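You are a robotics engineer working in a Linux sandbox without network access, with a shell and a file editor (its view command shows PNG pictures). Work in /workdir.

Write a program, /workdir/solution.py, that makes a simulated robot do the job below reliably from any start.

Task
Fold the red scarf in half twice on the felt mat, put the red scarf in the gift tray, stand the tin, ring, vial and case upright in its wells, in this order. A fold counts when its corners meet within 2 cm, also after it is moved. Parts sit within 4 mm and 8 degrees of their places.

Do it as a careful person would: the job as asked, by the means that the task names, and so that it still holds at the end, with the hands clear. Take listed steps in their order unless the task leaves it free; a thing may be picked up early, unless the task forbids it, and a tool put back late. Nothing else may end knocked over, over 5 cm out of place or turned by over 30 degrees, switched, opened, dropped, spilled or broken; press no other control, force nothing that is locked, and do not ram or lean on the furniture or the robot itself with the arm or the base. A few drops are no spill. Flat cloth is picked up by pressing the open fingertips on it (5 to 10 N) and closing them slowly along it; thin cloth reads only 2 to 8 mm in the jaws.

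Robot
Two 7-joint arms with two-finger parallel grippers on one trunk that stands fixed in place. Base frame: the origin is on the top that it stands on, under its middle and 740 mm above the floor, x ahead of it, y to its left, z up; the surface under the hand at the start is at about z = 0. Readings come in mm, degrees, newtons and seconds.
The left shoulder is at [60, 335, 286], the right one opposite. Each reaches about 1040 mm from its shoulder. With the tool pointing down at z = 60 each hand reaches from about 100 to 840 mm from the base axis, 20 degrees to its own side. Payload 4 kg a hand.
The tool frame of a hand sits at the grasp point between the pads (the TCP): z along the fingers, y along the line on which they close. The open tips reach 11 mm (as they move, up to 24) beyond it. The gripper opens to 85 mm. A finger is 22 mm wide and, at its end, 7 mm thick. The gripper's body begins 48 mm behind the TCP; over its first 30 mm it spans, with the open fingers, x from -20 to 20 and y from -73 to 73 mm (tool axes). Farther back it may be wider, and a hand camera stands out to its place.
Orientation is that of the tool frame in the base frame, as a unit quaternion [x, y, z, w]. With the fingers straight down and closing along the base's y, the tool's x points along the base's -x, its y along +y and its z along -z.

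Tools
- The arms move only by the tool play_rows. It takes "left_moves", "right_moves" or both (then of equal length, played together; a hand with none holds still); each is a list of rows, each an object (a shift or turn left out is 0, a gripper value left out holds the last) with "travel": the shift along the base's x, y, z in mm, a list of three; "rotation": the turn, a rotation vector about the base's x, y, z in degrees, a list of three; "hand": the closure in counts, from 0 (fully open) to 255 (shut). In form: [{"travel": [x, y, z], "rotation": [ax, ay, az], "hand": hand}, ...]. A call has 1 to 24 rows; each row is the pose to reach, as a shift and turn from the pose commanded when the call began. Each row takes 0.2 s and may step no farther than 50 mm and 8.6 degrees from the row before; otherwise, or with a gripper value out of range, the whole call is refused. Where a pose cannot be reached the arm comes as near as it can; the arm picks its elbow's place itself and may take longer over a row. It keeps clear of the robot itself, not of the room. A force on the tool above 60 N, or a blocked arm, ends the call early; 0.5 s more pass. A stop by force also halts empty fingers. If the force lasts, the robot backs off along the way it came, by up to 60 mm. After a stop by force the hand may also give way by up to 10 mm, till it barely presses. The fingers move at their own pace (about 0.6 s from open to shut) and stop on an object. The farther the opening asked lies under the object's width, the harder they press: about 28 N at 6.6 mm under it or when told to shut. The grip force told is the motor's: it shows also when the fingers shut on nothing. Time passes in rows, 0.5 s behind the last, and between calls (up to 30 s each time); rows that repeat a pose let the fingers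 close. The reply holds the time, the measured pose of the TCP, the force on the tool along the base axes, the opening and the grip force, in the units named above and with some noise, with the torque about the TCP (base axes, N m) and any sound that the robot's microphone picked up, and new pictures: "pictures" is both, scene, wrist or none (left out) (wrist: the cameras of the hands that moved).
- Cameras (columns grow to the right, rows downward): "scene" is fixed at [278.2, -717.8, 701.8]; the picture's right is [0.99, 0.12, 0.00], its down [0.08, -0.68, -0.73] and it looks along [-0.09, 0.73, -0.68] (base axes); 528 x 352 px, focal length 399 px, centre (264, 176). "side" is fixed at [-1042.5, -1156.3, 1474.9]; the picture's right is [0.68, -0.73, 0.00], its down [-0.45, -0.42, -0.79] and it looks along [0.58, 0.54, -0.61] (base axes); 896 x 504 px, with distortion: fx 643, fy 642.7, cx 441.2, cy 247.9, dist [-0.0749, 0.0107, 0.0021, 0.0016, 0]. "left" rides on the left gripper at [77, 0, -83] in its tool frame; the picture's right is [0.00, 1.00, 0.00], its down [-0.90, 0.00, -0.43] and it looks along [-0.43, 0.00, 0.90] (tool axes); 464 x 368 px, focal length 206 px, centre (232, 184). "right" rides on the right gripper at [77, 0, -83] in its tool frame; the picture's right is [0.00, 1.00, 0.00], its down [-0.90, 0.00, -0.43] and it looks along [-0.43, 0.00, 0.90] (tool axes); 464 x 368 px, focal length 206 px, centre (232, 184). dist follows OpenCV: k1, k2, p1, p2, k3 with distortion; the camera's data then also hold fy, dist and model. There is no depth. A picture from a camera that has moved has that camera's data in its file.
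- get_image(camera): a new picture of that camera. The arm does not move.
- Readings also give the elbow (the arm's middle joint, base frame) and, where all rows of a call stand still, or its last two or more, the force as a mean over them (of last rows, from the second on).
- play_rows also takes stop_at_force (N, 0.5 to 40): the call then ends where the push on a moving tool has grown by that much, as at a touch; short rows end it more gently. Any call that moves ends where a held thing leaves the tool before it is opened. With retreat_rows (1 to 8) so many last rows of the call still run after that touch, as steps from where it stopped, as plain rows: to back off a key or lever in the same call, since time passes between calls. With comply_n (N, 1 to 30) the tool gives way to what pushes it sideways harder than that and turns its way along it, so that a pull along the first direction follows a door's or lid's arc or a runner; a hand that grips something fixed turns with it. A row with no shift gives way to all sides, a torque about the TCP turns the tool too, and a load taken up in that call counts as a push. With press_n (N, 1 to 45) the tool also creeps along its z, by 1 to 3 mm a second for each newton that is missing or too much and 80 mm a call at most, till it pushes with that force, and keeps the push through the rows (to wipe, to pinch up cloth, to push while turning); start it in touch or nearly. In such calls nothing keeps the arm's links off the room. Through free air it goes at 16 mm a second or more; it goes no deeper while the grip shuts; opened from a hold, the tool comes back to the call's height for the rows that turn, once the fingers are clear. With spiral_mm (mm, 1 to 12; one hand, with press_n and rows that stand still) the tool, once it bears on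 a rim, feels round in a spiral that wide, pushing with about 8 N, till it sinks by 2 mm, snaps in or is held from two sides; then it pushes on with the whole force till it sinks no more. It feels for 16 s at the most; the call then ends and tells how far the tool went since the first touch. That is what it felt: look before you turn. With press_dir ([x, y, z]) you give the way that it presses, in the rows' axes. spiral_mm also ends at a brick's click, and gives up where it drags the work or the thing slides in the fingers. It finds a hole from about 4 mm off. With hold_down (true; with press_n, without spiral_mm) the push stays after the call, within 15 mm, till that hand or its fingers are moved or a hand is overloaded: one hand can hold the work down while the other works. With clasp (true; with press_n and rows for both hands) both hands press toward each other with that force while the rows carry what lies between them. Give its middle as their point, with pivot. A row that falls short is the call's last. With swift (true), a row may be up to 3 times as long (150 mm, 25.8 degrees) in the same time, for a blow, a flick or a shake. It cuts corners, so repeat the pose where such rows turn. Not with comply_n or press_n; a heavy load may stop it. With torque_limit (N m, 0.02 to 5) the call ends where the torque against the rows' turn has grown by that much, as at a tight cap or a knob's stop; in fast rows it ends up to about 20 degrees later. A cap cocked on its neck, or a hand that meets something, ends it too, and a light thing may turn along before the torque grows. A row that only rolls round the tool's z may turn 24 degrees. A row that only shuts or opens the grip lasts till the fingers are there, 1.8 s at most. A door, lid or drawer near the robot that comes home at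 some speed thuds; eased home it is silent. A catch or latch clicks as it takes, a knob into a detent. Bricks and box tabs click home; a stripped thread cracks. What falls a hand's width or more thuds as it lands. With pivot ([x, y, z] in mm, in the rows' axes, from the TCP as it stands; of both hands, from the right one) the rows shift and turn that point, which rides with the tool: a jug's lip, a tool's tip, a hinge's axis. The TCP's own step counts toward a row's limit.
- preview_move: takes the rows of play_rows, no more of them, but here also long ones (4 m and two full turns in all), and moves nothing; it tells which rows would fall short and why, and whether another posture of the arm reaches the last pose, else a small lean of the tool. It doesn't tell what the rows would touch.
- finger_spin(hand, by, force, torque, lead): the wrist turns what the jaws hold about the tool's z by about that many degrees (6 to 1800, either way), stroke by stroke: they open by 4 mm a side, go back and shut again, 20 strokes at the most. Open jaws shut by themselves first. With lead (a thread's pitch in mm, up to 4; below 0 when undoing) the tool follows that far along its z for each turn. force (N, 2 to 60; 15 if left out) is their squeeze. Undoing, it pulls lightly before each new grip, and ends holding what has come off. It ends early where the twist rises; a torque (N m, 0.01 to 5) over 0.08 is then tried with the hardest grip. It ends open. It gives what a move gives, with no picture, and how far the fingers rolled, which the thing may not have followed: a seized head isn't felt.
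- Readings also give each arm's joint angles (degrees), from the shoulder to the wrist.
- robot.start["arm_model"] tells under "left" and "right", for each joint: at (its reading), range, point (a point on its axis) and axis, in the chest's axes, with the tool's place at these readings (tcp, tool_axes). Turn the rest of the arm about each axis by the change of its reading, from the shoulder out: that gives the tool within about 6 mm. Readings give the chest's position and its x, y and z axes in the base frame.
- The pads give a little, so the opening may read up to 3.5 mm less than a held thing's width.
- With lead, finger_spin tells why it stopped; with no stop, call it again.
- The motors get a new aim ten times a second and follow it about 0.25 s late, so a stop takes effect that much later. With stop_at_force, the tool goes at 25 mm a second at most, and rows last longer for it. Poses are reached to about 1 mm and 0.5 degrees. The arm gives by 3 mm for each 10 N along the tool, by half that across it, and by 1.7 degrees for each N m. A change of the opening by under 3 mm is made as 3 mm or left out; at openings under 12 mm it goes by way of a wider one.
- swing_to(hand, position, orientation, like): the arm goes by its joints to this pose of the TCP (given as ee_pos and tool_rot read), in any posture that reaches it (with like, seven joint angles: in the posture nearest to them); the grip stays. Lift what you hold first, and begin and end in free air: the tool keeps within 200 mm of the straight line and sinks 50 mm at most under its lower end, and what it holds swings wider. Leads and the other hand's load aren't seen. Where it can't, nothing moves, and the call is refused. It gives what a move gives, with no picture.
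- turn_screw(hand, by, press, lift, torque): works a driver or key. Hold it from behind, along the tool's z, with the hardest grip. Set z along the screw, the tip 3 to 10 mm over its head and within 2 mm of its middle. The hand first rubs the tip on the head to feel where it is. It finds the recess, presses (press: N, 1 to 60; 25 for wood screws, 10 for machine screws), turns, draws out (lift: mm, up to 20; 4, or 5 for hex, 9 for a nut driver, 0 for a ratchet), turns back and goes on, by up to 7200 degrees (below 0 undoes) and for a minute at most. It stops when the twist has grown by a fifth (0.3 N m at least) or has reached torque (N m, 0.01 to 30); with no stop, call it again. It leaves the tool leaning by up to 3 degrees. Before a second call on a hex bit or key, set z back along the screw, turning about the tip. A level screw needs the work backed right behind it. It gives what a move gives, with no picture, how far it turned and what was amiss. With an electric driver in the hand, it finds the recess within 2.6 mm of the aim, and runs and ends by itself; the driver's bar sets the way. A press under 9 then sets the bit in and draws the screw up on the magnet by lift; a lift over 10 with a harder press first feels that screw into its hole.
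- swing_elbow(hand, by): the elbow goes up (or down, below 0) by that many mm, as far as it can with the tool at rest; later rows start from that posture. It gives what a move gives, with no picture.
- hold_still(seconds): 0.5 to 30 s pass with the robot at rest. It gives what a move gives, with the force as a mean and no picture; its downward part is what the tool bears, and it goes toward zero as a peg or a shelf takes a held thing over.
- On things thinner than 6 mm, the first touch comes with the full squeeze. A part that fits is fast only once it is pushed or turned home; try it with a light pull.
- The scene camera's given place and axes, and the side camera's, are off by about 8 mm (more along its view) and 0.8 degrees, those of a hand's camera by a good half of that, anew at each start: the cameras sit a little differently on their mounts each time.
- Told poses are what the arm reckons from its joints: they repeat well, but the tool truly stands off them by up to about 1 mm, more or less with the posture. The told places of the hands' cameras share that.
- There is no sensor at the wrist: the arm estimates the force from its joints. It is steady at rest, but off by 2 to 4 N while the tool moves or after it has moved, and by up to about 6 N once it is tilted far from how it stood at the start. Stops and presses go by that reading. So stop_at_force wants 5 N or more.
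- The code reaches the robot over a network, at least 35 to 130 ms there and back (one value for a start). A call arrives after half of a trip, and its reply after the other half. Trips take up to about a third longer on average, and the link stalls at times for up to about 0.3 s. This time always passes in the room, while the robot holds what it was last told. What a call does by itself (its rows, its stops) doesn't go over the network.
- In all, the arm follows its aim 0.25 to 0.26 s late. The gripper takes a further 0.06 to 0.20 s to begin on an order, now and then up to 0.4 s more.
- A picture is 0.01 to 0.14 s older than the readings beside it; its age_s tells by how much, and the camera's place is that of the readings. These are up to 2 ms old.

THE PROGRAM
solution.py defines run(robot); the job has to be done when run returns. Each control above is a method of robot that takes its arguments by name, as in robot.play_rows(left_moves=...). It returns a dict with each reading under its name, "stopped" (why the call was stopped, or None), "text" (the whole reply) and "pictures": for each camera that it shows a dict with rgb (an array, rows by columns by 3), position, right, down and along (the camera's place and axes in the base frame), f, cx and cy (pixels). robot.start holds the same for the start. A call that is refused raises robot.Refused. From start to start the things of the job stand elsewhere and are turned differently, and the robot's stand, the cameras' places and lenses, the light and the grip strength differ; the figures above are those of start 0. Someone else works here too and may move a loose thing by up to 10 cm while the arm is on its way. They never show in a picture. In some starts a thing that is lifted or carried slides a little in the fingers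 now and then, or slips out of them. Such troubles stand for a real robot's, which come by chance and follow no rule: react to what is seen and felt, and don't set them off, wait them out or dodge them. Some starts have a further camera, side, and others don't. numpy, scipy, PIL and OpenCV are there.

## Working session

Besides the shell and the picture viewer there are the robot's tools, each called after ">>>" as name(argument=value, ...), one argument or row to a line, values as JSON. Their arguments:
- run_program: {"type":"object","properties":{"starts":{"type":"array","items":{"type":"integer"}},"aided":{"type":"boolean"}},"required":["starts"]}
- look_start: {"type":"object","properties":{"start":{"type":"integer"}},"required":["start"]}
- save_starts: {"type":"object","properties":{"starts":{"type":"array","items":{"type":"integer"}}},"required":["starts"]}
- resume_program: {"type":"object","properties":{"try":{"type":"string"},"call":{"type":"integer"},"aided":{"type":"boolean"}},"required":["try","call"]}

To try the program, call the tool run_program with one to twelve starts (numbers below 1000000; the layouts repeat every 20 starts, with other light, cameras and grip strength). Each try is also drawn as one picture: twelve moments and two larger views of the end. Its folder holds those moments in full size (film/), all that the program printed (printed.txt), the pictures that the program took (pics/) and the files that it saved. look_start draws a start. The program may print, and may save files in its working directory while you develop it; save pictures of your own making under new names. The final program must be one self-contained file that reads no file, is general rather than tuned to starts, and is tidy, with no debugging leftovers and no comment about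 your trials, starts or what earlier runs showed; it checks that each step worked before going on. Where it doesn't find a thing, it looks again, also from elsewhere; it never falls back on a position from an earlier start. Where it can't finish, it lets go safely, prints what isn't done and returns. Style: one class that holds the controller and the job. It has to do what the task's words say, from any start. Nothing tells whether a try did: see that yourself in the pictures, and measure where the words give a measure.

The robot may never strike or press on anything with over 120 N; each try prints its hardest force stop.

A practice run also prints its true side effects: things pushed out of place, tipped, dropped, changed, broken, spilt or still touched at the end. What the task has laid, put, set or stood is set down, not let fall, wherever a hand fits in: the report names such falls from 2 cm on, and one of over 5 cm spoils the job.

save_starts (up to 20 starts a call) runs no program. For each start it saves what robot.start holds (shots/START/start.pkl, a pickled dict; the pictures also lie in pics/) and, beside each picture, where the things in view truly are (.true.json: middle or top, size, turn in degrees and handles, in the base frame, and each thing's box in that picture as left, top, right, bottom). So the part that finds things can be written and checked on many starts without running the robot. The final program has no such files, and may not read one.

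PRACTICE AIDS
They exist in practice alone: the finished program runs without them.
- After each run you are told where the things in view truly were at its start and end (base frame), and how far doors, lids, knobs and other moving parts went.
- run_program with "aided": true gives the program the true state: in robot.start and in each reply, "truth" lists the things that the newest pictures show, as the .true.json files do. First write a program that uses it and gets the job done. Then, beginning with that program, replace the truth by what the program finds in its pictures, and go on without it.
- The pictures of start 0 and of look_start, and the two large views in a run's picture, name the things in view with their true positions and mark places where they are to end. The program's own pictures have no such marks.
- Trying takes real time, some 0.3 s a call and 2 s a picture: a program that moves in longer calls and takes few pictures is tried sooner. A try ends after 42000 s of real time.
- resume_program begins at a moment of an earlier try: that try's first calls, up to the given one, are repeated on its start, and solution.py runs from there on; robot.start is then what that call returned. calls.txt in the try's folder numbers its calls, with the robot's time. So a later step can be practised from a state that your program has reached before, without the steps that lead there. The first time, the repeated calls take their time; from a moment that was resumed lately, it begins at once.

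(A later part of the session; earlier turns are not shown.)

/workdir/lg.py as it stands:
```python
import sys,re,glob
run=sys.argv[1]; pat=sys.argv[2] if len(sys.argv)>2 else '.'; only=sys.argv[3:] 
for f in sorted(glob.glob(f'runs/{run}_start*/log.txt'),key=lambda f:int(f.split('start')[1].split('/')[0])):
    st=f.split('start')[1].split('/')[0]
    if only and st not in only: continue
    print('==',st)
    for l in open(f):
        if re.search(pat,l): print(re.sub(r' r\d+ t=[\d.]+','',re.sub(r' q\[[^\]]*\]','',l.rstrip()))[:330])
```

>>> run_program(
  starts=[240,260,280,300,320,340,360,380,400,420,440,460],
  aided=true,
)

```text
start 240: the program ran to its end; ended at 152 s after 64 calls; force stops 0; side effects: none; picture: runs/051_start240/film.png
truly, at the start (base frame, mm): red scarf middle [400.0, 353.0, 3.0], its own corners [[220.0, 533.0, 3.0], [220.0, 173.0, 3.0], [580.0, 173.0, 3.0], [580.0, 533.0, 3.0]], 100% lying open; felt mat top [460.0, 373.0, 3.0], turned 90.0 degrees; gift tray top [292.0, -37.0, 4.0], turned 90.0 degrees; hair pin tin middle [81.0, -224.0, 13.0], turned -163.0 degrees; wooden scarf ring middle [187.0, -309.0, 13.0], turned 4.0 degrees; glitter vial middle [101.0, -143.0, 21.0], turned -26.0 degrees; brooch case middle [392.0, -306.0, 15.0], turned -133.0 degrees; small wicker basket middle [504.0, -78.0, 20.0], turned -91.0 degrees; gift tray middle [292.0, -77.0, 15.0], turned -90.0 degrees; bare hair stick middle [232.0, -446.0, 22.0], turned -90.0 degrees; bare hair stick middle [232.0, -484.0, 22.0], turned -90.0 degrees
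truly, at the end (base frame, mm): red scarf middle [302.0, -39.0, 12.0], its own corners [[344.0, -82.0, 6.0], [336.0, -83.0, 4.0], [335.0, -86.0, 4.0], [340.0, -82.0, 4.0]], 20% lying open; felt mat top [460.0, 373.0, 3.0], turned 90.0 degrees; gift tray top [292.0, -37.0, 4.0], turned 90.0 degrees; hair pin tin middle [81.0, -224.0, 13.0], turned -163.0 degrees; wooden scarf ring middle [187.0, -309.0, 13.0], turned 4.0 degrees; glitter vial middle [101.0, -143.0, 21.0], turned -26.0 degrees; brooch case middle [392.0, -306.0, 15.0], turned -133.0 degrees; gift tray middle [292.0, -77.0, 15.0], turned -90.0 degrees; small wicker basket middle [504.0, -78.0, 20.0], turned -91.0 degrees; folded teal t-shirt middle [345.0, 768.0, 31.0], turned -89.0 degrees; folded teal t-shirt middle [355.0, 772.0, 10.0], turned -91.0 degrees

start 260: the program ran to its end; ended at 129 s after 63 calls; force stops 0; side effects: none; picture: runs/051_start260/film.png
truly, at the start (base frame, mm): red scarf middle [400.0, 353.0, 3.0], its own corners [[220.0, 533.0, 3.0], [220.0, 173.0, 3.0], [580.0, 173.0, 3.0], [580.0, 533.0, 3.0]], 100% lying open; felt mat top [460.0, 373.0, 3.0], turned 90.0 degrees; gift tray top [292.0, -37.0, 4.0], turned 90.0 degrees; hair pin tin middle [81.0, -224.0, 13.0], turned -163.0 degrees; wooden scarf ring middle [187.0, -309.0, 13.0], turned 4.0 degrees; glitter vial middle [101.0, -143.0, 21.0], turned -26.0 degrees; brooch case middle [392.0, -306.0, 15.0], turned -133.0 degrees; small wicker basket middle [504.0, -78.0, 20.0], turned -91.0 degrees; gift tray middle [292.0, -77.0, 15.0], turned -90.0 degrees; bare hair stick middle [232.0, -446.0, 22.0], turned -90.0 degrees
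truly, at the end (base frame, mm): red scarf middle [401.0, 362.0, 5.0], its own corners [[267.0, 553.0, 3.0], [253.0, 193.0, 3.0], [544.0, 177.0, 3.0], [543.0, 536.0, 3.0]], 81% lying open; felt mat top [460.0, 373.0, 3.0], turned 90.0 degrees; gift tray top [292.0, -37.0, 4.0], turned 90.0 degrees; hair pin tin middle [81.0, -224.0, 13.0], turned -163.0 degrees; wooden scarf ring middle [187.0, -309.0, 13.0], turned 4.0 degrees; glitter vial middle [101.0, -143.0, 21.0], turned -26.0 degrees; brooch case middle [392.0, -306.0, 15.0], turned -133.0 degrees; folded teal t-shirt middle [345.0, 768.0, 31.0], turned -89.0 degrees; folded teal t-shirt middle [355.0, 772.0, 10.0], turned -91.0 degrees; small wicker basket middle [504.0, -78.0, 20.0], turned -91.0 degrees; gift tray middle [292.0, -77.0, 15.0], turned -90.0 degrees; wicker basket middle [645.0, 843.0, 45.0], turned -90.0 degrees; teal t-shirt middle [648.0, 852.0, 40.0], its own corners (two of the hem, then the upper outer ends) [[569.0, 847.0, 9.0], [641.0, 856.0, 9.0], [697.0, 754.0, 9.0], [593.0, 929.0, 9.0]], the middle of its top edge [732.0, 830.0, 13.0], 20% lying open
the scarf slipped out of the fingers

start 280: the program ran to its end; ended at 156 s after 65 calls; force stops 0; side effects: none; picture: runs/051_start280/film.png
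truly, at the start (base frame, mm): red scarf middle [400.0, 353.0, 3.0], its own corners [[220.0, 533.0, 3.0], [220.0, 173.0, 3.0], [580.0, 173.0, 3.0], [580.0, 533.0, 3.0]], 100% lying open; felt mat top [460.0, 373.0, 3.0], turned 90.0 degrees; gift tray top [292.0, -37.0, 4.0], turned 90.0 degrees; hair pin tin middle [81.0, -224.0, 13.0], turned -163.0 degrees; wooden scarf ring middle [187.0, -309.0, 13.0], turned 4.0 degrees; glitter vial middle [101.0, -143.0, 21.0], turned -26.0 degrees; brooch case middle [392.0, -306.0, 15.0], turned -133.0 degrees; small wicker basket middle [504.0, -78.0, 20.0], turned -91.0 degrees; gift tray middle [292.0, -77.0, 15.0], turned -90.0 degrees; bare hair stick middle [232.0, -446.0, 22.0], turned -90.0 degrees
truly, at the end (base frame, mm): red scarf middle [299.0, -39.0, 11.0], its own corners [[336.0, -77.0, 5.0], [337.0, -74.0, 4.0], [335.0, -77.0, 4.0], [327.0, -86.0, 7.0]], 22% lying open; felt mat top [460.0, 373.0, 3.0], turned 90.0 degrees; gift tray top [292.0, -37.0, 4.0], turned 90.0 degrees; hair pin tin middle [81.0, -224.0, 13.0], turned -163.0 degrees; wooden scarf ring middle [187.0, -309.0, 13.0], turned 4.0 degrees; glitter vial middle [101.0, -143.0, 21.0], turned -26.0 degrees; brooch case middle [392.0, -306.0, 15.0], turned -133.0 degrees; gift tray middle [292.0, -77.0, 15.0], turned -90.0 degrees; small wicker basket middle [504.0, -78.0, 20.0], turned -91.0 degrees; folded teal t-shirt middle [345.0, 768.0, 31.0], turned -89.0 degrees; folded teal t-shirt middle [355.0, 772.0, 10.0], turned -91.0 degrees

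start 300: the program ran to its end; ended at 166 s after 79 calls; force stops 0; side effects: none; picture: runs/051_start300/film.png
truly, at the start (base frame, mm): red scarf middle [400.0, 353.0, 3.0], its own corners [[220.0, 533.0, 3.0], [220.0, 173.0, 3.0], [580.0, 173.0, 3.0], [580.0, 533.0, 3.0]], 100% lying open; felt mat top [460.0, 373.0, 3.0], turned 90.0 degrees; gift tray top [292.0, -38.0, 4.0], turned 90.0 degrees; hair pin tin middle [81.0, -224.0, 13.0], turned -163.0 degrees; wooden scarf ring middle [187.0, -309.0, 13.0], turned 4.0 degrees; glitter vial middle [101.0, -143.0, 21.0], turned -26.0 degrees; brooch case middle [392.0, -306.0, 15.0], turned -133.0 degrees; small wicker basket middle [504.0, -79.0, 20.0], turned -91.0 degrees; gift tray middle [292.0, -78.0, 15.0], turned -90.0 degrees; bare hair stick middle [232.0, -447.0, 22.0], turned -90.0 degrees
truly, at the end (base frame, mm): red scarf middle [304.0, -39.0, 11.0], its own corners [[352.0, -76.0, 7.0], [334.0, -78.0, 4.0], [330.0, -106.0, 4.0], [341.0, -69.0, 4.0]], 19% lying open; felt mat top [460.0, 373.0, 3.0], turned 90.0 degrees; gift tray top [292.0, -38.0, 4.0], turned 90.0 degrees; hair pin tin middle [81.0, -224.0, 13.0], turned -163.0 degrees; wooden scarf ring middle [187.0, -309.0, 13.0], turned 4.0 degrees; glitter vial middle [101.0, -143.0, 21.0], turned -26.0 degrees; brooch case middle [392.0, -306.0, 15.0], turned -133.0 degrees; gift tray middle [292.0, -78.0, 15.0], turned -90.0 degrees; small wicker basket middle [504.0, -79.0, 20.0], turned -91.0 degrees; folded teal t-shirt middle [345.0, 768.0, 31.0], turned -89.0 degrees; folded teal t-shirt middle [355.0, 772.0, 10.0], turned -91.0 degrees

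start 320: the program ran to its end; ended at 155 s after 65 calls; force stops 0; side effects: none; picture: runs/051_start320/film.png
truly, at the start (base frame, mm): red scarf middle [400.0, 353.0, 3.0], its own corners [[220.0, 533.0, 3.0], [220.0, 173.0, 3.0], [580.0, 173.0, 3.0], [580.0, 533.0, 3.0]], 100% lying open; felt mat top [460.0, 373.0, 3.0], turned 90.0 degrees; gift tray top [292.0, -38.0, 4.0], turned 90.0 degrees; hair pin tin middle [81.0, -224.0, 13.0], turned -163.0 degrees; wooden scarf ring middle [187.0, -309.0, 13.0], turned 4.0 degrees; glitter vial middle [101.0, -143.0, 21.0], turned -26.0 degrees; brooch case middle [392.0, -306.0, 15.0], turned -133.0 degrees; small wicker basket middle [504.0, -79.0, 20.0], turned -91.0 degrees; gift tray middle [292.0, -78.0, 15.0], turned -90.0 degrees; bare hair stick middle [232.0, -447.0, 22.0], turned -90.0 degrees; bare hair stick middle [232.0, -485.0, 22.0], turned -90.0 degrees; stick rest middle [210.0, -485.0, 11.0], turned -90.0 degrees; bare hair stick middle [232.0, -523.0, 22.0], turned -90.0 degrees; hair stick pattern card middle [619.0, -645.0, 133.0], turned -90.0 degrees
truly, at the end (base frame, mm): red scarf middle [304.0, -39.0, 13.0], its own corners [[335.0, -85.0, 10.0], [341.0, -71.0, 4.0], [329.0, -84.0, 6.0], [322.0, -90.0, 4.0]], 20% lying open; felt mat top [460.0, 373.0, 3.0], turned 90.0 degrees; gift tray top [292.0, -38.0, 4.0], turned 90.0 degrees; hair pin tin middle [81.0, -224.0, 13.0], turned -163.0 degrees; wooden scarf ring middle [187.0, -309.0, 13.0], turned 4.0 degrees; glitter vial middle [101.0, -143.0, 21.0], turned -26.0 degrees; brooch case middle [392.0, -306.0, 15.0], turned -133.0 degrees; gift tray middle [292.0, -78.0, 15.0], turned -90.0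 degrees; small wicker basket middle [504.0, -79.0, 20.0], turned -91.0 degrees; folded teal t-shirt middle [345.0, 768.0, 31.0], turned -89.0 degrees; folded teal t-shirt middle [355.0, 772.0, 10.0], turned -91.0 degrees

start 340: the program ran to its end; ended at 165 s after 75 calls; force stops 0; side effects: none; picture: runs/051_start340/film.png
truly, at the start (base frame, mm): red scarf middle [400.0, 353.0, 3.0], its own corners [[220.0, 533.0, 3.0], [220.0, 173.0, 3.0], [580.0, 173.0, 3.0], [580.0, 533.0, 3.0]], 100% lying open; felt mat top [460.0, 373.0, 3.0], turned 90.0 degrees; gift tray top [292.0, -38.0, 4.0], turned 90.0 degrees; hair pin tin middle [81.0, -224.0, 13.0], turned -163.0 degrees; wooden scarf ring middle [187.0, -309.0, 13.0], turned 4.0 degrees; glitter vial middle [101.0, -143.0, 21.0], turned -26.0 degrees; brooch case middle [392.0, -306.0, 15.0], turned -133.0 degrees; small wicker basket middle [504.0, -79.0, 20.0], turned -91.0 degrees; gift tray middle [292.0, -78.0, 15.0], turned -90.0 degrees; bare hair stick middle [232.0, -447.0, 22.0], turned -90.0 degrees; hair stick pattern card middle [619.0, -645.0, 133.0], turned -90.0 degrees; stick rest middle [210.0, -485.0, 11.0], turned -90.0 degrees
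truly, at the end (base frame, mm): red scarf middle [272.0, 2.0, 19.0], its own corners [[335.0, -88.0, 4.0], [255.0, 94.0, 29.0], [248.0, 85.0, 9.0], [301.0, -92.0, 8.0]], 27% lying open; felt mat top [460.0, 373.0, 3.0], turned 90.0 degrees; gift tray top [292.0, -38.0, 4.0], turned 90.0 degrees; hair pin tin middle [81.0, -224.0, 13.0], turned -163.0 degrees; wooden scarf ring middle [187.0, -309.0, 13.0], turned 4.0 degrees; glitter vial middle [101.0, -143.0, 21.0], turned -26.0 degrees; brooch case middle [392.0, -306.0, 15.0], turned -133.0 degrees; gift tray middle [292.0, -78.0, 15.0], turned -90.0 degrees; small wicker basket middle [504.0, -79.0, 20.0], turned -91.0 degrees; folded teal t-shirt middle [345.0, 768.0, 31.0], turned -89.0 degrees; folded teal t-shirt middle [355.0, 772.0, 10.0], turned -91.0 degrees
the scarf does not lie inside the tray's bay

start 360: the program ran to its end; ended at 157 s after 65 calls; force stops 0; side effects: none; picture: runs/051_start360/film.png
truly, at the start (base frame, mm): red scarf middle [400.0, 353.0, 3.0], its own corners [[220.0, 533.0, 3.0], [220.0, 173.0, 3.0], [580.0, 173.0, 3.0], [580.0, 533.0, 3.0]], 100% lying open; felt mat top [460.0, 373.0, 3.0], turned 90.0 degrees; gift tray top [292.0, -37.0, 4.0], turned 90.0 degrees; hair pin tin middle [81.0, -224.0, 13.0], turned -163.0 degrees; wooden scarf ring middle [187.0, -309.0, 13.0], turned 4.0 degrees; glitter vial middle [101.0, -143.0, 21.0], turned -26.0 degrees; brooch case middle [392.0, -306.0, 15.0], turned -133.0 degrees; gift tray middle [292.0, -77.0, 15.0], turned -90.0 degrees; small wicker basket middle [504.0, -78.0, 20.0], turned -91.0 degrees; bare hair stick middle [232.0, -446.0, 22.0], turned -90.0 degrees; bare hair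 stick middle [232.0, -484.0, 22.0], turned -90.0 degrees; stick rest middle [210.0, -485.0, 11.0], turned -90.0 degrees; bare hair stick middle [232.0, -522.0, 22.0], turned -90.0 degrees
truly, at the end (base frame, mm): red scarf middle [296.0, -41.0, 12.0], its own corners [[335.0, -85.0, 10.0], [333.0, -83.0, 5.0], [335.0, -77.0, 7.0], [329.0, -88.0, 4.0]], 20% lying open; felt mat top [460.0, 373.0, 3.0], turned 90.0 degrees; gift tray top [292.0, -37.0, 4.0], turned 90.0 degrees; hair pin tin middle [81.0, -224.0, 13.0], turned -163.0 degrees; wooden scarf ring middle [187.0, -309.0, 13.0], turned 4.0 degrees; glitter vial middle [101.0, -143.0, 21.0], turned -26.0 degrees; brooch case middle [392.0, -306.0, 15.0], turned -133.0 degrees; gift tray middle [292.0, -77.0, 15.0], turned -90.0 degrees; small wicker basket middle [504.0, -78.0, 20.0], turned -91.0 degrees; folded teal t-shirt middle [345.0, 768.0, 31.0], turned -89.0 degrees; folded teal t-shirt middle [355.0, 772.0, 10.0], turned -91.0 degrees

start 380: the program ran to its end; ended at 155 s after 64 calls; force stops 0; side effects: none; picture: runs/051_start380/film.png
truly, at the start (base frame, mm): red scarf middle [400.0, 353.0, 3.0], its own corners [[220.0, 533.0, 3.0], [220.0, 173.0, 3.0], [580.0, 173.0, 3.0], [580.0, 533.0, 3.0]], 100% lying open; felt mat top [460.0, 373.0, 3.0], turned 90.0 degrees; gift tray top [292.0, -37.0, 4.0], turned 90.0 degrees; hair pin tin middle [81.0, -224.0, 13.0], turned -163.0 degrees; wooden scarf ring middle [187.0, -309.0, 13.0], turned 4.0 degrees; glitter vial middle [101.0, -143.0, 21.0], turned -26.0 degrees; brooch case middle [392.0, -306.0, 15.0], turned -133.0 degrees; small wicker basket middle [504.0, -78.0, 20.0], turned -91.0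 degrees; gift tray middle [292.0, -77.0, 15.0], turned -90.0 degrees; bare hair stick middle [232.0, -446.0, 22.0], turned -90.0 degrees; bare hair stick middle [232.0, -484.0, 22.0], turned -90.0 degrees
truly, at the end (base frame, mm): red scarf middle [298.0, -36.0, 11.0], its own corners [[337.0, -79.0, 4.0], [338.0, -76.0, 5.0], [334.0, -81.0, 4.0], [324.0, -89.0, 4.0]], 21% lying open; felt mat top [460.0, 373.0, 3.0], turned 90.0 degrees; gift tray top [292.0, -37.0, 4.0], turned 90.0 degrees; hair pin tin middle [81.0, -224.0, 13.0], turned -163.0 degrees; wooden scarf ring middle [187.0, -309.0, 13.0], turned 4.0 degrees; glitter vial middle [101.0, -143.0, 21.0], turned -26.0 degrees; brooch case middle [392.0, -306.0, 15.0], turned -133.0 degrees; gift tray middle [292.0, -77.0, 15.0], turned -90.0 degrees; small wicker basket middle [504.0, -78.0, 20.0], turned -91.0 degrees; folded teal t-shirt middle [345.0, 768.0, 31.0], turned -89.0 degrees; folded teal t-shirt middle [355.0, 772.0, 10.0], turned -91.0 degrees

start 400: the program ran to its end; ended at 148 s after 64 calls; force stops 0; side effects: none; picture: runs/051_start400/film.png
truly, at the start (base frame, mm): red scarf middle [400.0, 353.0, 3.0], its own corners [[220.0, 533.0, 3.0], [220.0, 173.0, 3.0], [580.0, 173.0, 3.0], [580.0, 533.0, 3.0]], 100% lying open; felt mat top [460.0, 373.0, 3.0], turned 90.0 degrees; gift tray top [292.0, -37.0, 4.0], turned 90.0 degrees; hair pin tin middle [81.0, -224.0, 13.0], turned -163.0 degrees; wooden scarf ring middle [187.0, -309.0, 13.0], turned 4.0 degrees; glitter vial middle [101.0, -143.0, 21.0], turned -26.0 degrees; brooch case middle [392.0, -306.0, 15.0], turned -133.0 degrees; small wicker basket middle [504.0, -78.0, 20.0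], turned -91.0 degrees; gift tray middle [292.0, -77.0, 15.0], turned -90.0 degrees; bare hair stick middle [232.0, -446.0, 22.0], turned -90.0 degrees
truly, at the end (base frame, mm): red scarf middle [293.0, -41.0, 11.0], its own corners [[328.0, -81.0, 4.0], [337.0, -75.0, 4.0], [330.0, -80.0, 7.0], [324.0, -87.0, 5.0]], 21% lying open; felt mat top [460.0, 373.0, 3.0], turned 90.0 degrees; gift tray top [292.0, -37.0, 4.0], turned 90.0 degrees; hair pin tin middle [81.0, -224.0, 13.0], turned -163.0 degrees; wooden scarf ring middle [187.0, -309.0, 13.0], turned 4.0 degrees; glitter vial middle [101.0, -143.0, 21.0], turned -26.0 degrees; brooch case middle [392.0, -306.0, 15.0], turned -133.0 degrees; gift tray middle [292.0, -77.0, 15.0], turned -90.0 degrees; small wicker basket middle [504.0, -78.0, 20.0], turned -91.0 degrees; folded teal t-shirt middle [345.0, 768.0, 31.0], turned -89.0 degrees; folded teal t-shirt middle [355.0, 772.0, 10.0], turned -91.0 degrees

start 420: the program ran to its end; ended at 154 s after 64 calls; force stops 0; side effects: none; picture: runs/051_start420/film.png
truly, at the start (base frame, mm): red scarf middle [400.0, 353.0, 3.0], its own corners [[220.0, 533.0, 3.0], [220.0, 173.0, 3.0], [580.0, 173.0, 3.0], [580.0, 533.0, 3.0]], 100% lying open; felt mat top [460.0, 373.0, 3.0], turned 90.0 degrees; gift tray top [292.0, -38.0, 4.0], turned 90.0 degrees; hair pin tin middle [81.0, -224.0, 13.0], turned -163.0 degrees; wooden scarf ring middle [187.0, -309.0, 13.0], turned 4.0 degrees; glitter vial middle [101.0, -143.0, 21.0], turned -26.0 degrees; brooch case middle [392.0, -306.0, 15.0], turned -133.0 degrees; small wicker basket middle [504.0, -79.0, 20.0], turned -91.0 degrees; gift tray middle [292.0, -78.0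, 15.0], turned -90.0 degrees
truly, at the end (base frame, mm): red scarf middle [301.0, -47.0, 12.0], its own corners [[337.0, -88.0, 4.0], [336.0, -79.0, 4.0], [334.0, -84.0, 4.0], [330.0, -95.0, 4.0]], 20% lying open; felt mat top [460.0, 373.0, 3.0], turned 90.0 degrees; gift tray top [292.0, -38.0, 4.0], turned 90.0 degrees; hair pin tin middle [81.0, -224.0, 13.0], turned -163.0 degrees; wooden scarf ring middle [187.0, -309.0, 13.0], turned 4.0 degrees; glitter vial middle [101.0, -143.0, 21.0], turned -26.0 degrees; brooch case middle [392.0, -306.0, 15.0], turned -133.0 degrees; gift tray middle [292.0, -78.0, 15.0], turned -90.0 degrees; small wicker basket middle [504.0, -79.0, 20.0], turned -91.0 degrees; folded teal t-shirt middle [345.0, 768.0, 31.0], turned -89.0 degrees; folded teal t-shirt middle [355.0, 772.0, 10.0], turned -91.0 degrees

start 440: the program ran to its end; ended at 149 s after 65 calls; force stops 0; side effects: none; picture: runs/051_start440/film.png
truly, at the start (base frame, mm): red scarf middle [400.0, 353.0, 3.0], its own corners [[220.0, 533.0, 3.0], [220.0, 173.0, 3.0], [580.0, 173.0, 3.0], [580.0, 533.0, 3.0]], 100% lying open; felt mat top [460.0, 373.0, 3.0], turned 90.0 degrees; gift tray top [292.0, -37.0, 4.0], turned 90.0 degrees; hair pin tin middle [81.0, -224.0, 13.0], turned -163.0 degrees; wooden scarf ring middle [187.0, -309.0, 13.0], turned 4.0 degrees; glitter vial middle [101.0, -143.0, 21.0], turned -26.0 degrees; brooch case middle [392.0, -306.0, 15.0], turned -133.0 degrees; small wicker basket middle [504.0, -78.0, 20.0], turned -91.0 degrees; gift tray middle [292.0, -77.0, 15.0], turned -90.0 degrees; bare hair stick middle [232.0, -446.0, 22.0], turned -90.0 degrees
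truly, at the end (base frame, mm): red scarf middle [305.0, -42.0, 11.0], its own corners [[335.0, -82.0, 6.0], [339.0, -75.0, 4.0], [334.0, -78.0, 6.0], [332.0, -88.0, 4.0]], 20% lying open; felt mat top [460.0, 373.0, 3.0], turned 90.0 degrees; gift tray top [292.0, -37.0, 4.0], turned 90.0 degrees; hair pin tin middle [81.0, -224.0, 13.0], turned -163.0 degrees; wooden scarf ring middle [187.0, -309.0, 13.0], turned 4.0 degrees; glitter vial middle [101.0, -143.0, 21.0], turned -26.0 degrees; brooch case middle [392.0, -306.0, 15.0], turned -133.0 degrees; gift tray middle [292.0, -77.0, 15.0], turned -90.0 degrees; small wicker basket middle [504.0, -78.0, 20.0], turned -91.0 degrees; folded teal t-shirt middle [345.0, 768.0, 31.0], turned -89.0 degrees; folded teal t-shirt middle [355.0, 772.0, 10.0], turned -91.0 degrees

start 460: the program ran to its end; ended at 160 s after 72 calls; force stops 0; side effects: none; picture: runs/051_start460/film.png
truly, at the start (base frame, mm): red scarf middle [400.0, 353.0, 3.0], its own corners [[220.0, 533.0, 3.0], [220.0, 173.0, 3.0], [580.0, 173.0, 3.0], [580.0, 533.0, 3.0]], 100% lying open; felt mat top [460.0, 373.0, 3.0], turned 90.0 degrees; gift tray top [292.0, -37.0, 4.0], turned 90.0 degrees; hair pin tin middle [81.0, -224.0, 13.0], turned -163.0 degrees; wooden scarf ring middle [187.0, -309.0, 13.0], turned 4.0 degrees; glitter vial middle [101.0, -143.0, 21.0], turned -26.0 degrees; brooch case middle [392.0, -306.0, 15.0], turned -133.0 degrees; small wicker basket middle [504.0, -78.0, 20.0], turned -91.0 degrees; gift tray middle [292.0, -77.0, 15.0], turned -90.0 degrees; bare hair stick middle [232.0, -446.0, 22.0], turned -90.0 degrees
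truly, at the end (base frame, mm): red scarf middle [294.0, -35.0, 12.0], its own corners [[341.0, -84.0, 6.0], [332.0, -80.0, 4.0], [321.0, -95.0, 6.0], [326.0, -85.0, 7.0]], 20% lying open; felt mat top [460.0, 373.0, 3.0], turned 90.0 degrees; gift tray top [292.0, -37.0, 4.0], turned 90.0 degrees; hair pin tin middle [81.0, -224.0, 13.0], turned -163.0 degrees; wooden scarf ring middle [187.0, -309.0, 13.0], turned 4.0 degrees; glitter vial middle [101.0, -143.0, 21.0], turned -26.0 degrees; brooch case middle [392.0, -306.0, 15.0], turned -133.0 degrees; gift tray middle [292.0, -77.0, 15.0], turned -90.0 degrees; small wicker basket middle [504.0, -78.0, 20.0], turned -91.0 degrees; folded teal t-shirt middle [345.0, 768.0, 31.0], turned -89.0 degrees; folded teal t-shirt middle [355.0, 772.0, 10.0], turned -91.0 degrees
```

```bash
cd /workdir && cat > cl.sh <<'E'
python3 lg.py $1 '^R (var|ridge|pinch|lay1|flip|lifted|bay|tray|FAIL)' | sed 's/ op 0.*//; s/^R //; s/^lay1 .* d /lay1 /; s/RuntimeError: //; s/ g \[.*//' | awk '/^==/{printf "\n%s",$2; next} /^(var|pinch|lay1)/{$1=""; printf "%s;",$0; next} /^ridge/{printf " %s%s",substr($2,1,1),$3; next} /^bay/{printf " %s",$0; next} {printf "\n   %s",$0}'; echo
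E
sh cl.sh 051
```

```text
240 40.0 1.0 180.0 False 0.0; l7.1 r4.2 [1.6, 1.6]; [-8,5] [-7,6];
   flip [[-1,7],[-9,7],[-5,-1],[-4,6]] z [4,3,4,4] max 9 top 23
   lifted 43 w3.1 [[3,3],[0,-3],[-4,-3],[1,2]] z [52,47,51,50] max 9 top 84 bay [-69,105,-86,85]
   tray [[5,1],[-3,0],[-4,-3],[1,1]] z [6,4,4,4] max 10 top 43
260 26.0 0.55 180.0 False 0.0; l1.1 r0.6 l7.8 r1.3 r2.3 r8.8 [1.6, 3.6];
   FAIL the scarf slipped out of the fingers
280 38.0 0.65 185.0 False 0.0; l6.2 r3.6 [1.6, 1.6]; [-4,4] [-5,3];
   flip [[1,1],[-1,7],[0,2],[-13,-1]] z [4,3,4,4] max 14 top 30
   lifted 38 w2.7 [[2,2],[4,4],[2,2],[-8,-8]] z [53,50,50,54] max 16 top 86 bay [-84,97,-88,86]
   tray [[2,2],[3,4],[1,2],[-7,-8]] z [5,4,4,7] max 16 top 35
300 40.0 1.0 180.0 False 8.0; l0.9 r0.3 l6.6 r3.6 r8.1 [2.4, 1.6]; [0,12] [2,11];
   flip [[0,17],[-11,15],[-19,-1],[-3,26]] z [12,3,3,6] max 32 top 26
   lifted 39 w3.1 [[8,11],[-2,1],[-12,-22],[7,10]] z [58,48,54,48] max 39 top 83 bay [-63,95,-91,84]
   tray [[13,6],[-5,4],[-9,-24],[2,13]] z [7,4,4,4] max 39 top 37
320 26.0 0.55 180.0 False 8.0; l2.4 r3.9 [1.7, 4.3]; [-1,7] [4,7];
   flip [[-3,0],[0,18],[-11,4],[-18,-1]] z [11,3,3,4] max 26 top 24
   lifted 32 w2.4 [[-1,0],[12,9],[-2,-1],[-8,-9]] z [59,48,50,49] max 27 top 83 bay [-70,107,-89,88]
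   tray [[3,-2],[9,12],[-3,-2],[-10,-8]] z [10,4,6,4] max 27 top 43
340 38.0 0.65 185.0 False 8.0; l6.4 r3.2 [1.6, 1.6]; [-11,7] [0,7];
   flip [[-1,2],[-3,11],[-6,3],[-12,0]] z [5,3,3,4] max 14 top 31
   lifted 22 w2.9 [[1,2],[8,6],[-1,0],[-7,-6]] z [56,49,53,55] max 20 top 90
   lifted 34 w1.6 [[-26,20],[38,-12],[33,-26],[-44,16]] z [52,3,3,24] max 90 top 83 bay [-128,63,-119,184]
   tray [[50,-88],[-30,94],[-37,85],[16,-92]] z [4,29,9,8] max 200 top 54
   FAIL the scarf does not lie inside the tray's bay
360 40.0 1.0 180.0 False 0.0; l7.2 r3.1 [1.5, 3.0]; [-9,3] [-15,3];
   flip [[-7,4],[-12,9],[-1,5],[-15,0]] z [5,3,4,4] max 15 top 39
   lifted 30 w2.2 [[0,1],[1,0],[4,5],[-5,-5]] z [58,51,52,51] max 13 top 87 bay [-89,94,-90,84]
   tray [[2,-2],[0,0],[2,6],[-4,-5]] z [10,5,7,4] max 13 top 42
380 26.0 0.55 180.0 False 0.0; l5.5 r4.5 [1.5, 1.5]; [-4,6] [-4,6];
   flip [[-1,3],[-6,15],[-6,6],[-14,0]] z [4,3,4,3] max 17 top 23
   lifted 40 w2.9 [[2,2],[5,4],[1,2],[-7,-8]] z [51,50,51,51] max 17 top 86 bay [-80,96,-88,86]
   tray [[4,2],[5,5],[1,0],[-9,-8]] z [4,5,4,4] max 19 top 37
400 38.0 0.65 185.0 False 0.0; l6.3 r4.2 [3.9, 2.1]; [-12,9] [0,9];
   flip [[-8,0],[2,8],[1,-1],[-15,-1]] z [4,3,4,4] max 19 top 24
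   lifted 40 w2.7 [[-3,-2],[8,5],[1,3],[-7,-6]] z [50,47,49,49] max 19 top 81 bay [-95,89,-97,83]
   tray [[-2,0],[7,6],[0,1],[-6,-6]] z [4,4,7,5] max 18 top 42
420 40.0 1.0 180.0 False 8.0; l5.7 r4.8 [1.6, 1.6]; [-11,9] [0,8];
   flip [[-4,-1],[0,7],[-1,-1],[-13,0]] z [4,3,4,4] max 15 top 28
   lifted 45 w2.4 [[-1,-1],[6,6],[1,1],[-5,-5]] z [54,51,52,55] max 16 top 89 bay [-78,98,-96,73]
   tray [[3,-2],[2,8],[0,2],[-4,-8]] z [4,4,4,4] max 17 top 42
440 26.0 0.55 180.0 False 8.0; l6.4 r4.3 [1.6, 1.6]; [-2,5] [-4,4];
   flip [[-1,0],[-4,11],[-2,6],[-10,0]] z [4,3,4,4] max 13 top 23
   lifted 37 w3.1 [[-2,0],[6,3],[1,2],[-6,-4]] z [51,46,48,48] max 14 top 86 bay [-69,105,-95,81]
   tray [[0,-1],[4,6],[-1,3],[-3,-7]] z [6,4,6,4] max 15 top 42
460 38.0 0.65 185.0 False 8.0; l5.7 r1.7 r3.2 [1.6, 2.0]; [-8,10] [3,10];
   flip [[0,5],[-13,12],[-20,0],[-13,4]] z [3,3,3,3] max 21 top 31
   lifted 39 w2.3 [[5,8],[3,4],[-5,-12],[-2,0]] z [52,48,47,50] max 23 top 82 bay [-81,95,-84,87]
   tray [[11,2],[2,6],[-9,-9],[-4,1]] z [6,4,6,7] max 23 top 39
```

```bash
cd /workdir && ls && wc -l dev/*.py
```

```text
an.py
cl.sh
dev
lg.py
pics
pred.py
runs
sheet.py
shots
solution.py
start0
tbl.py
   125 dev/base.py
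     3 dev/build.py
   995 dev/core.py
     7 dev/crop.py
    33 dev/dbg.py
    20 dev/ds.py
    23 dev/ev.py
    10 dev/ev2.py
    45 dev/ex.py
   142 dev/exp.py
   120 dev/exp2.py
    20 dev/exp3.py
    27 dev/exp4.py
    13 dev/flips.py
   112 dev/fold.py
    82 dev/lib.py
    64 dev/p0_head.py
   188 dev/p1_motion.py
   261 dev/p2_vision.py
   265 dev/p3_cloth.py
   217 dev/p4_parts.py
    11 dev/pin.py
    43 dev/sim.py
    47 dev/sim2.py
    13 dev/t1.py
    26 dev/t2.py
    24 dev/t3.py
    43 dev/t4.py
    15 dev/t5.py
    18 dev/tc.py
    31 dev/tv1.py
    67 dev/vis0.py
    13 dev/viz.py
    94 dev/wrap.py
  3217 total
```

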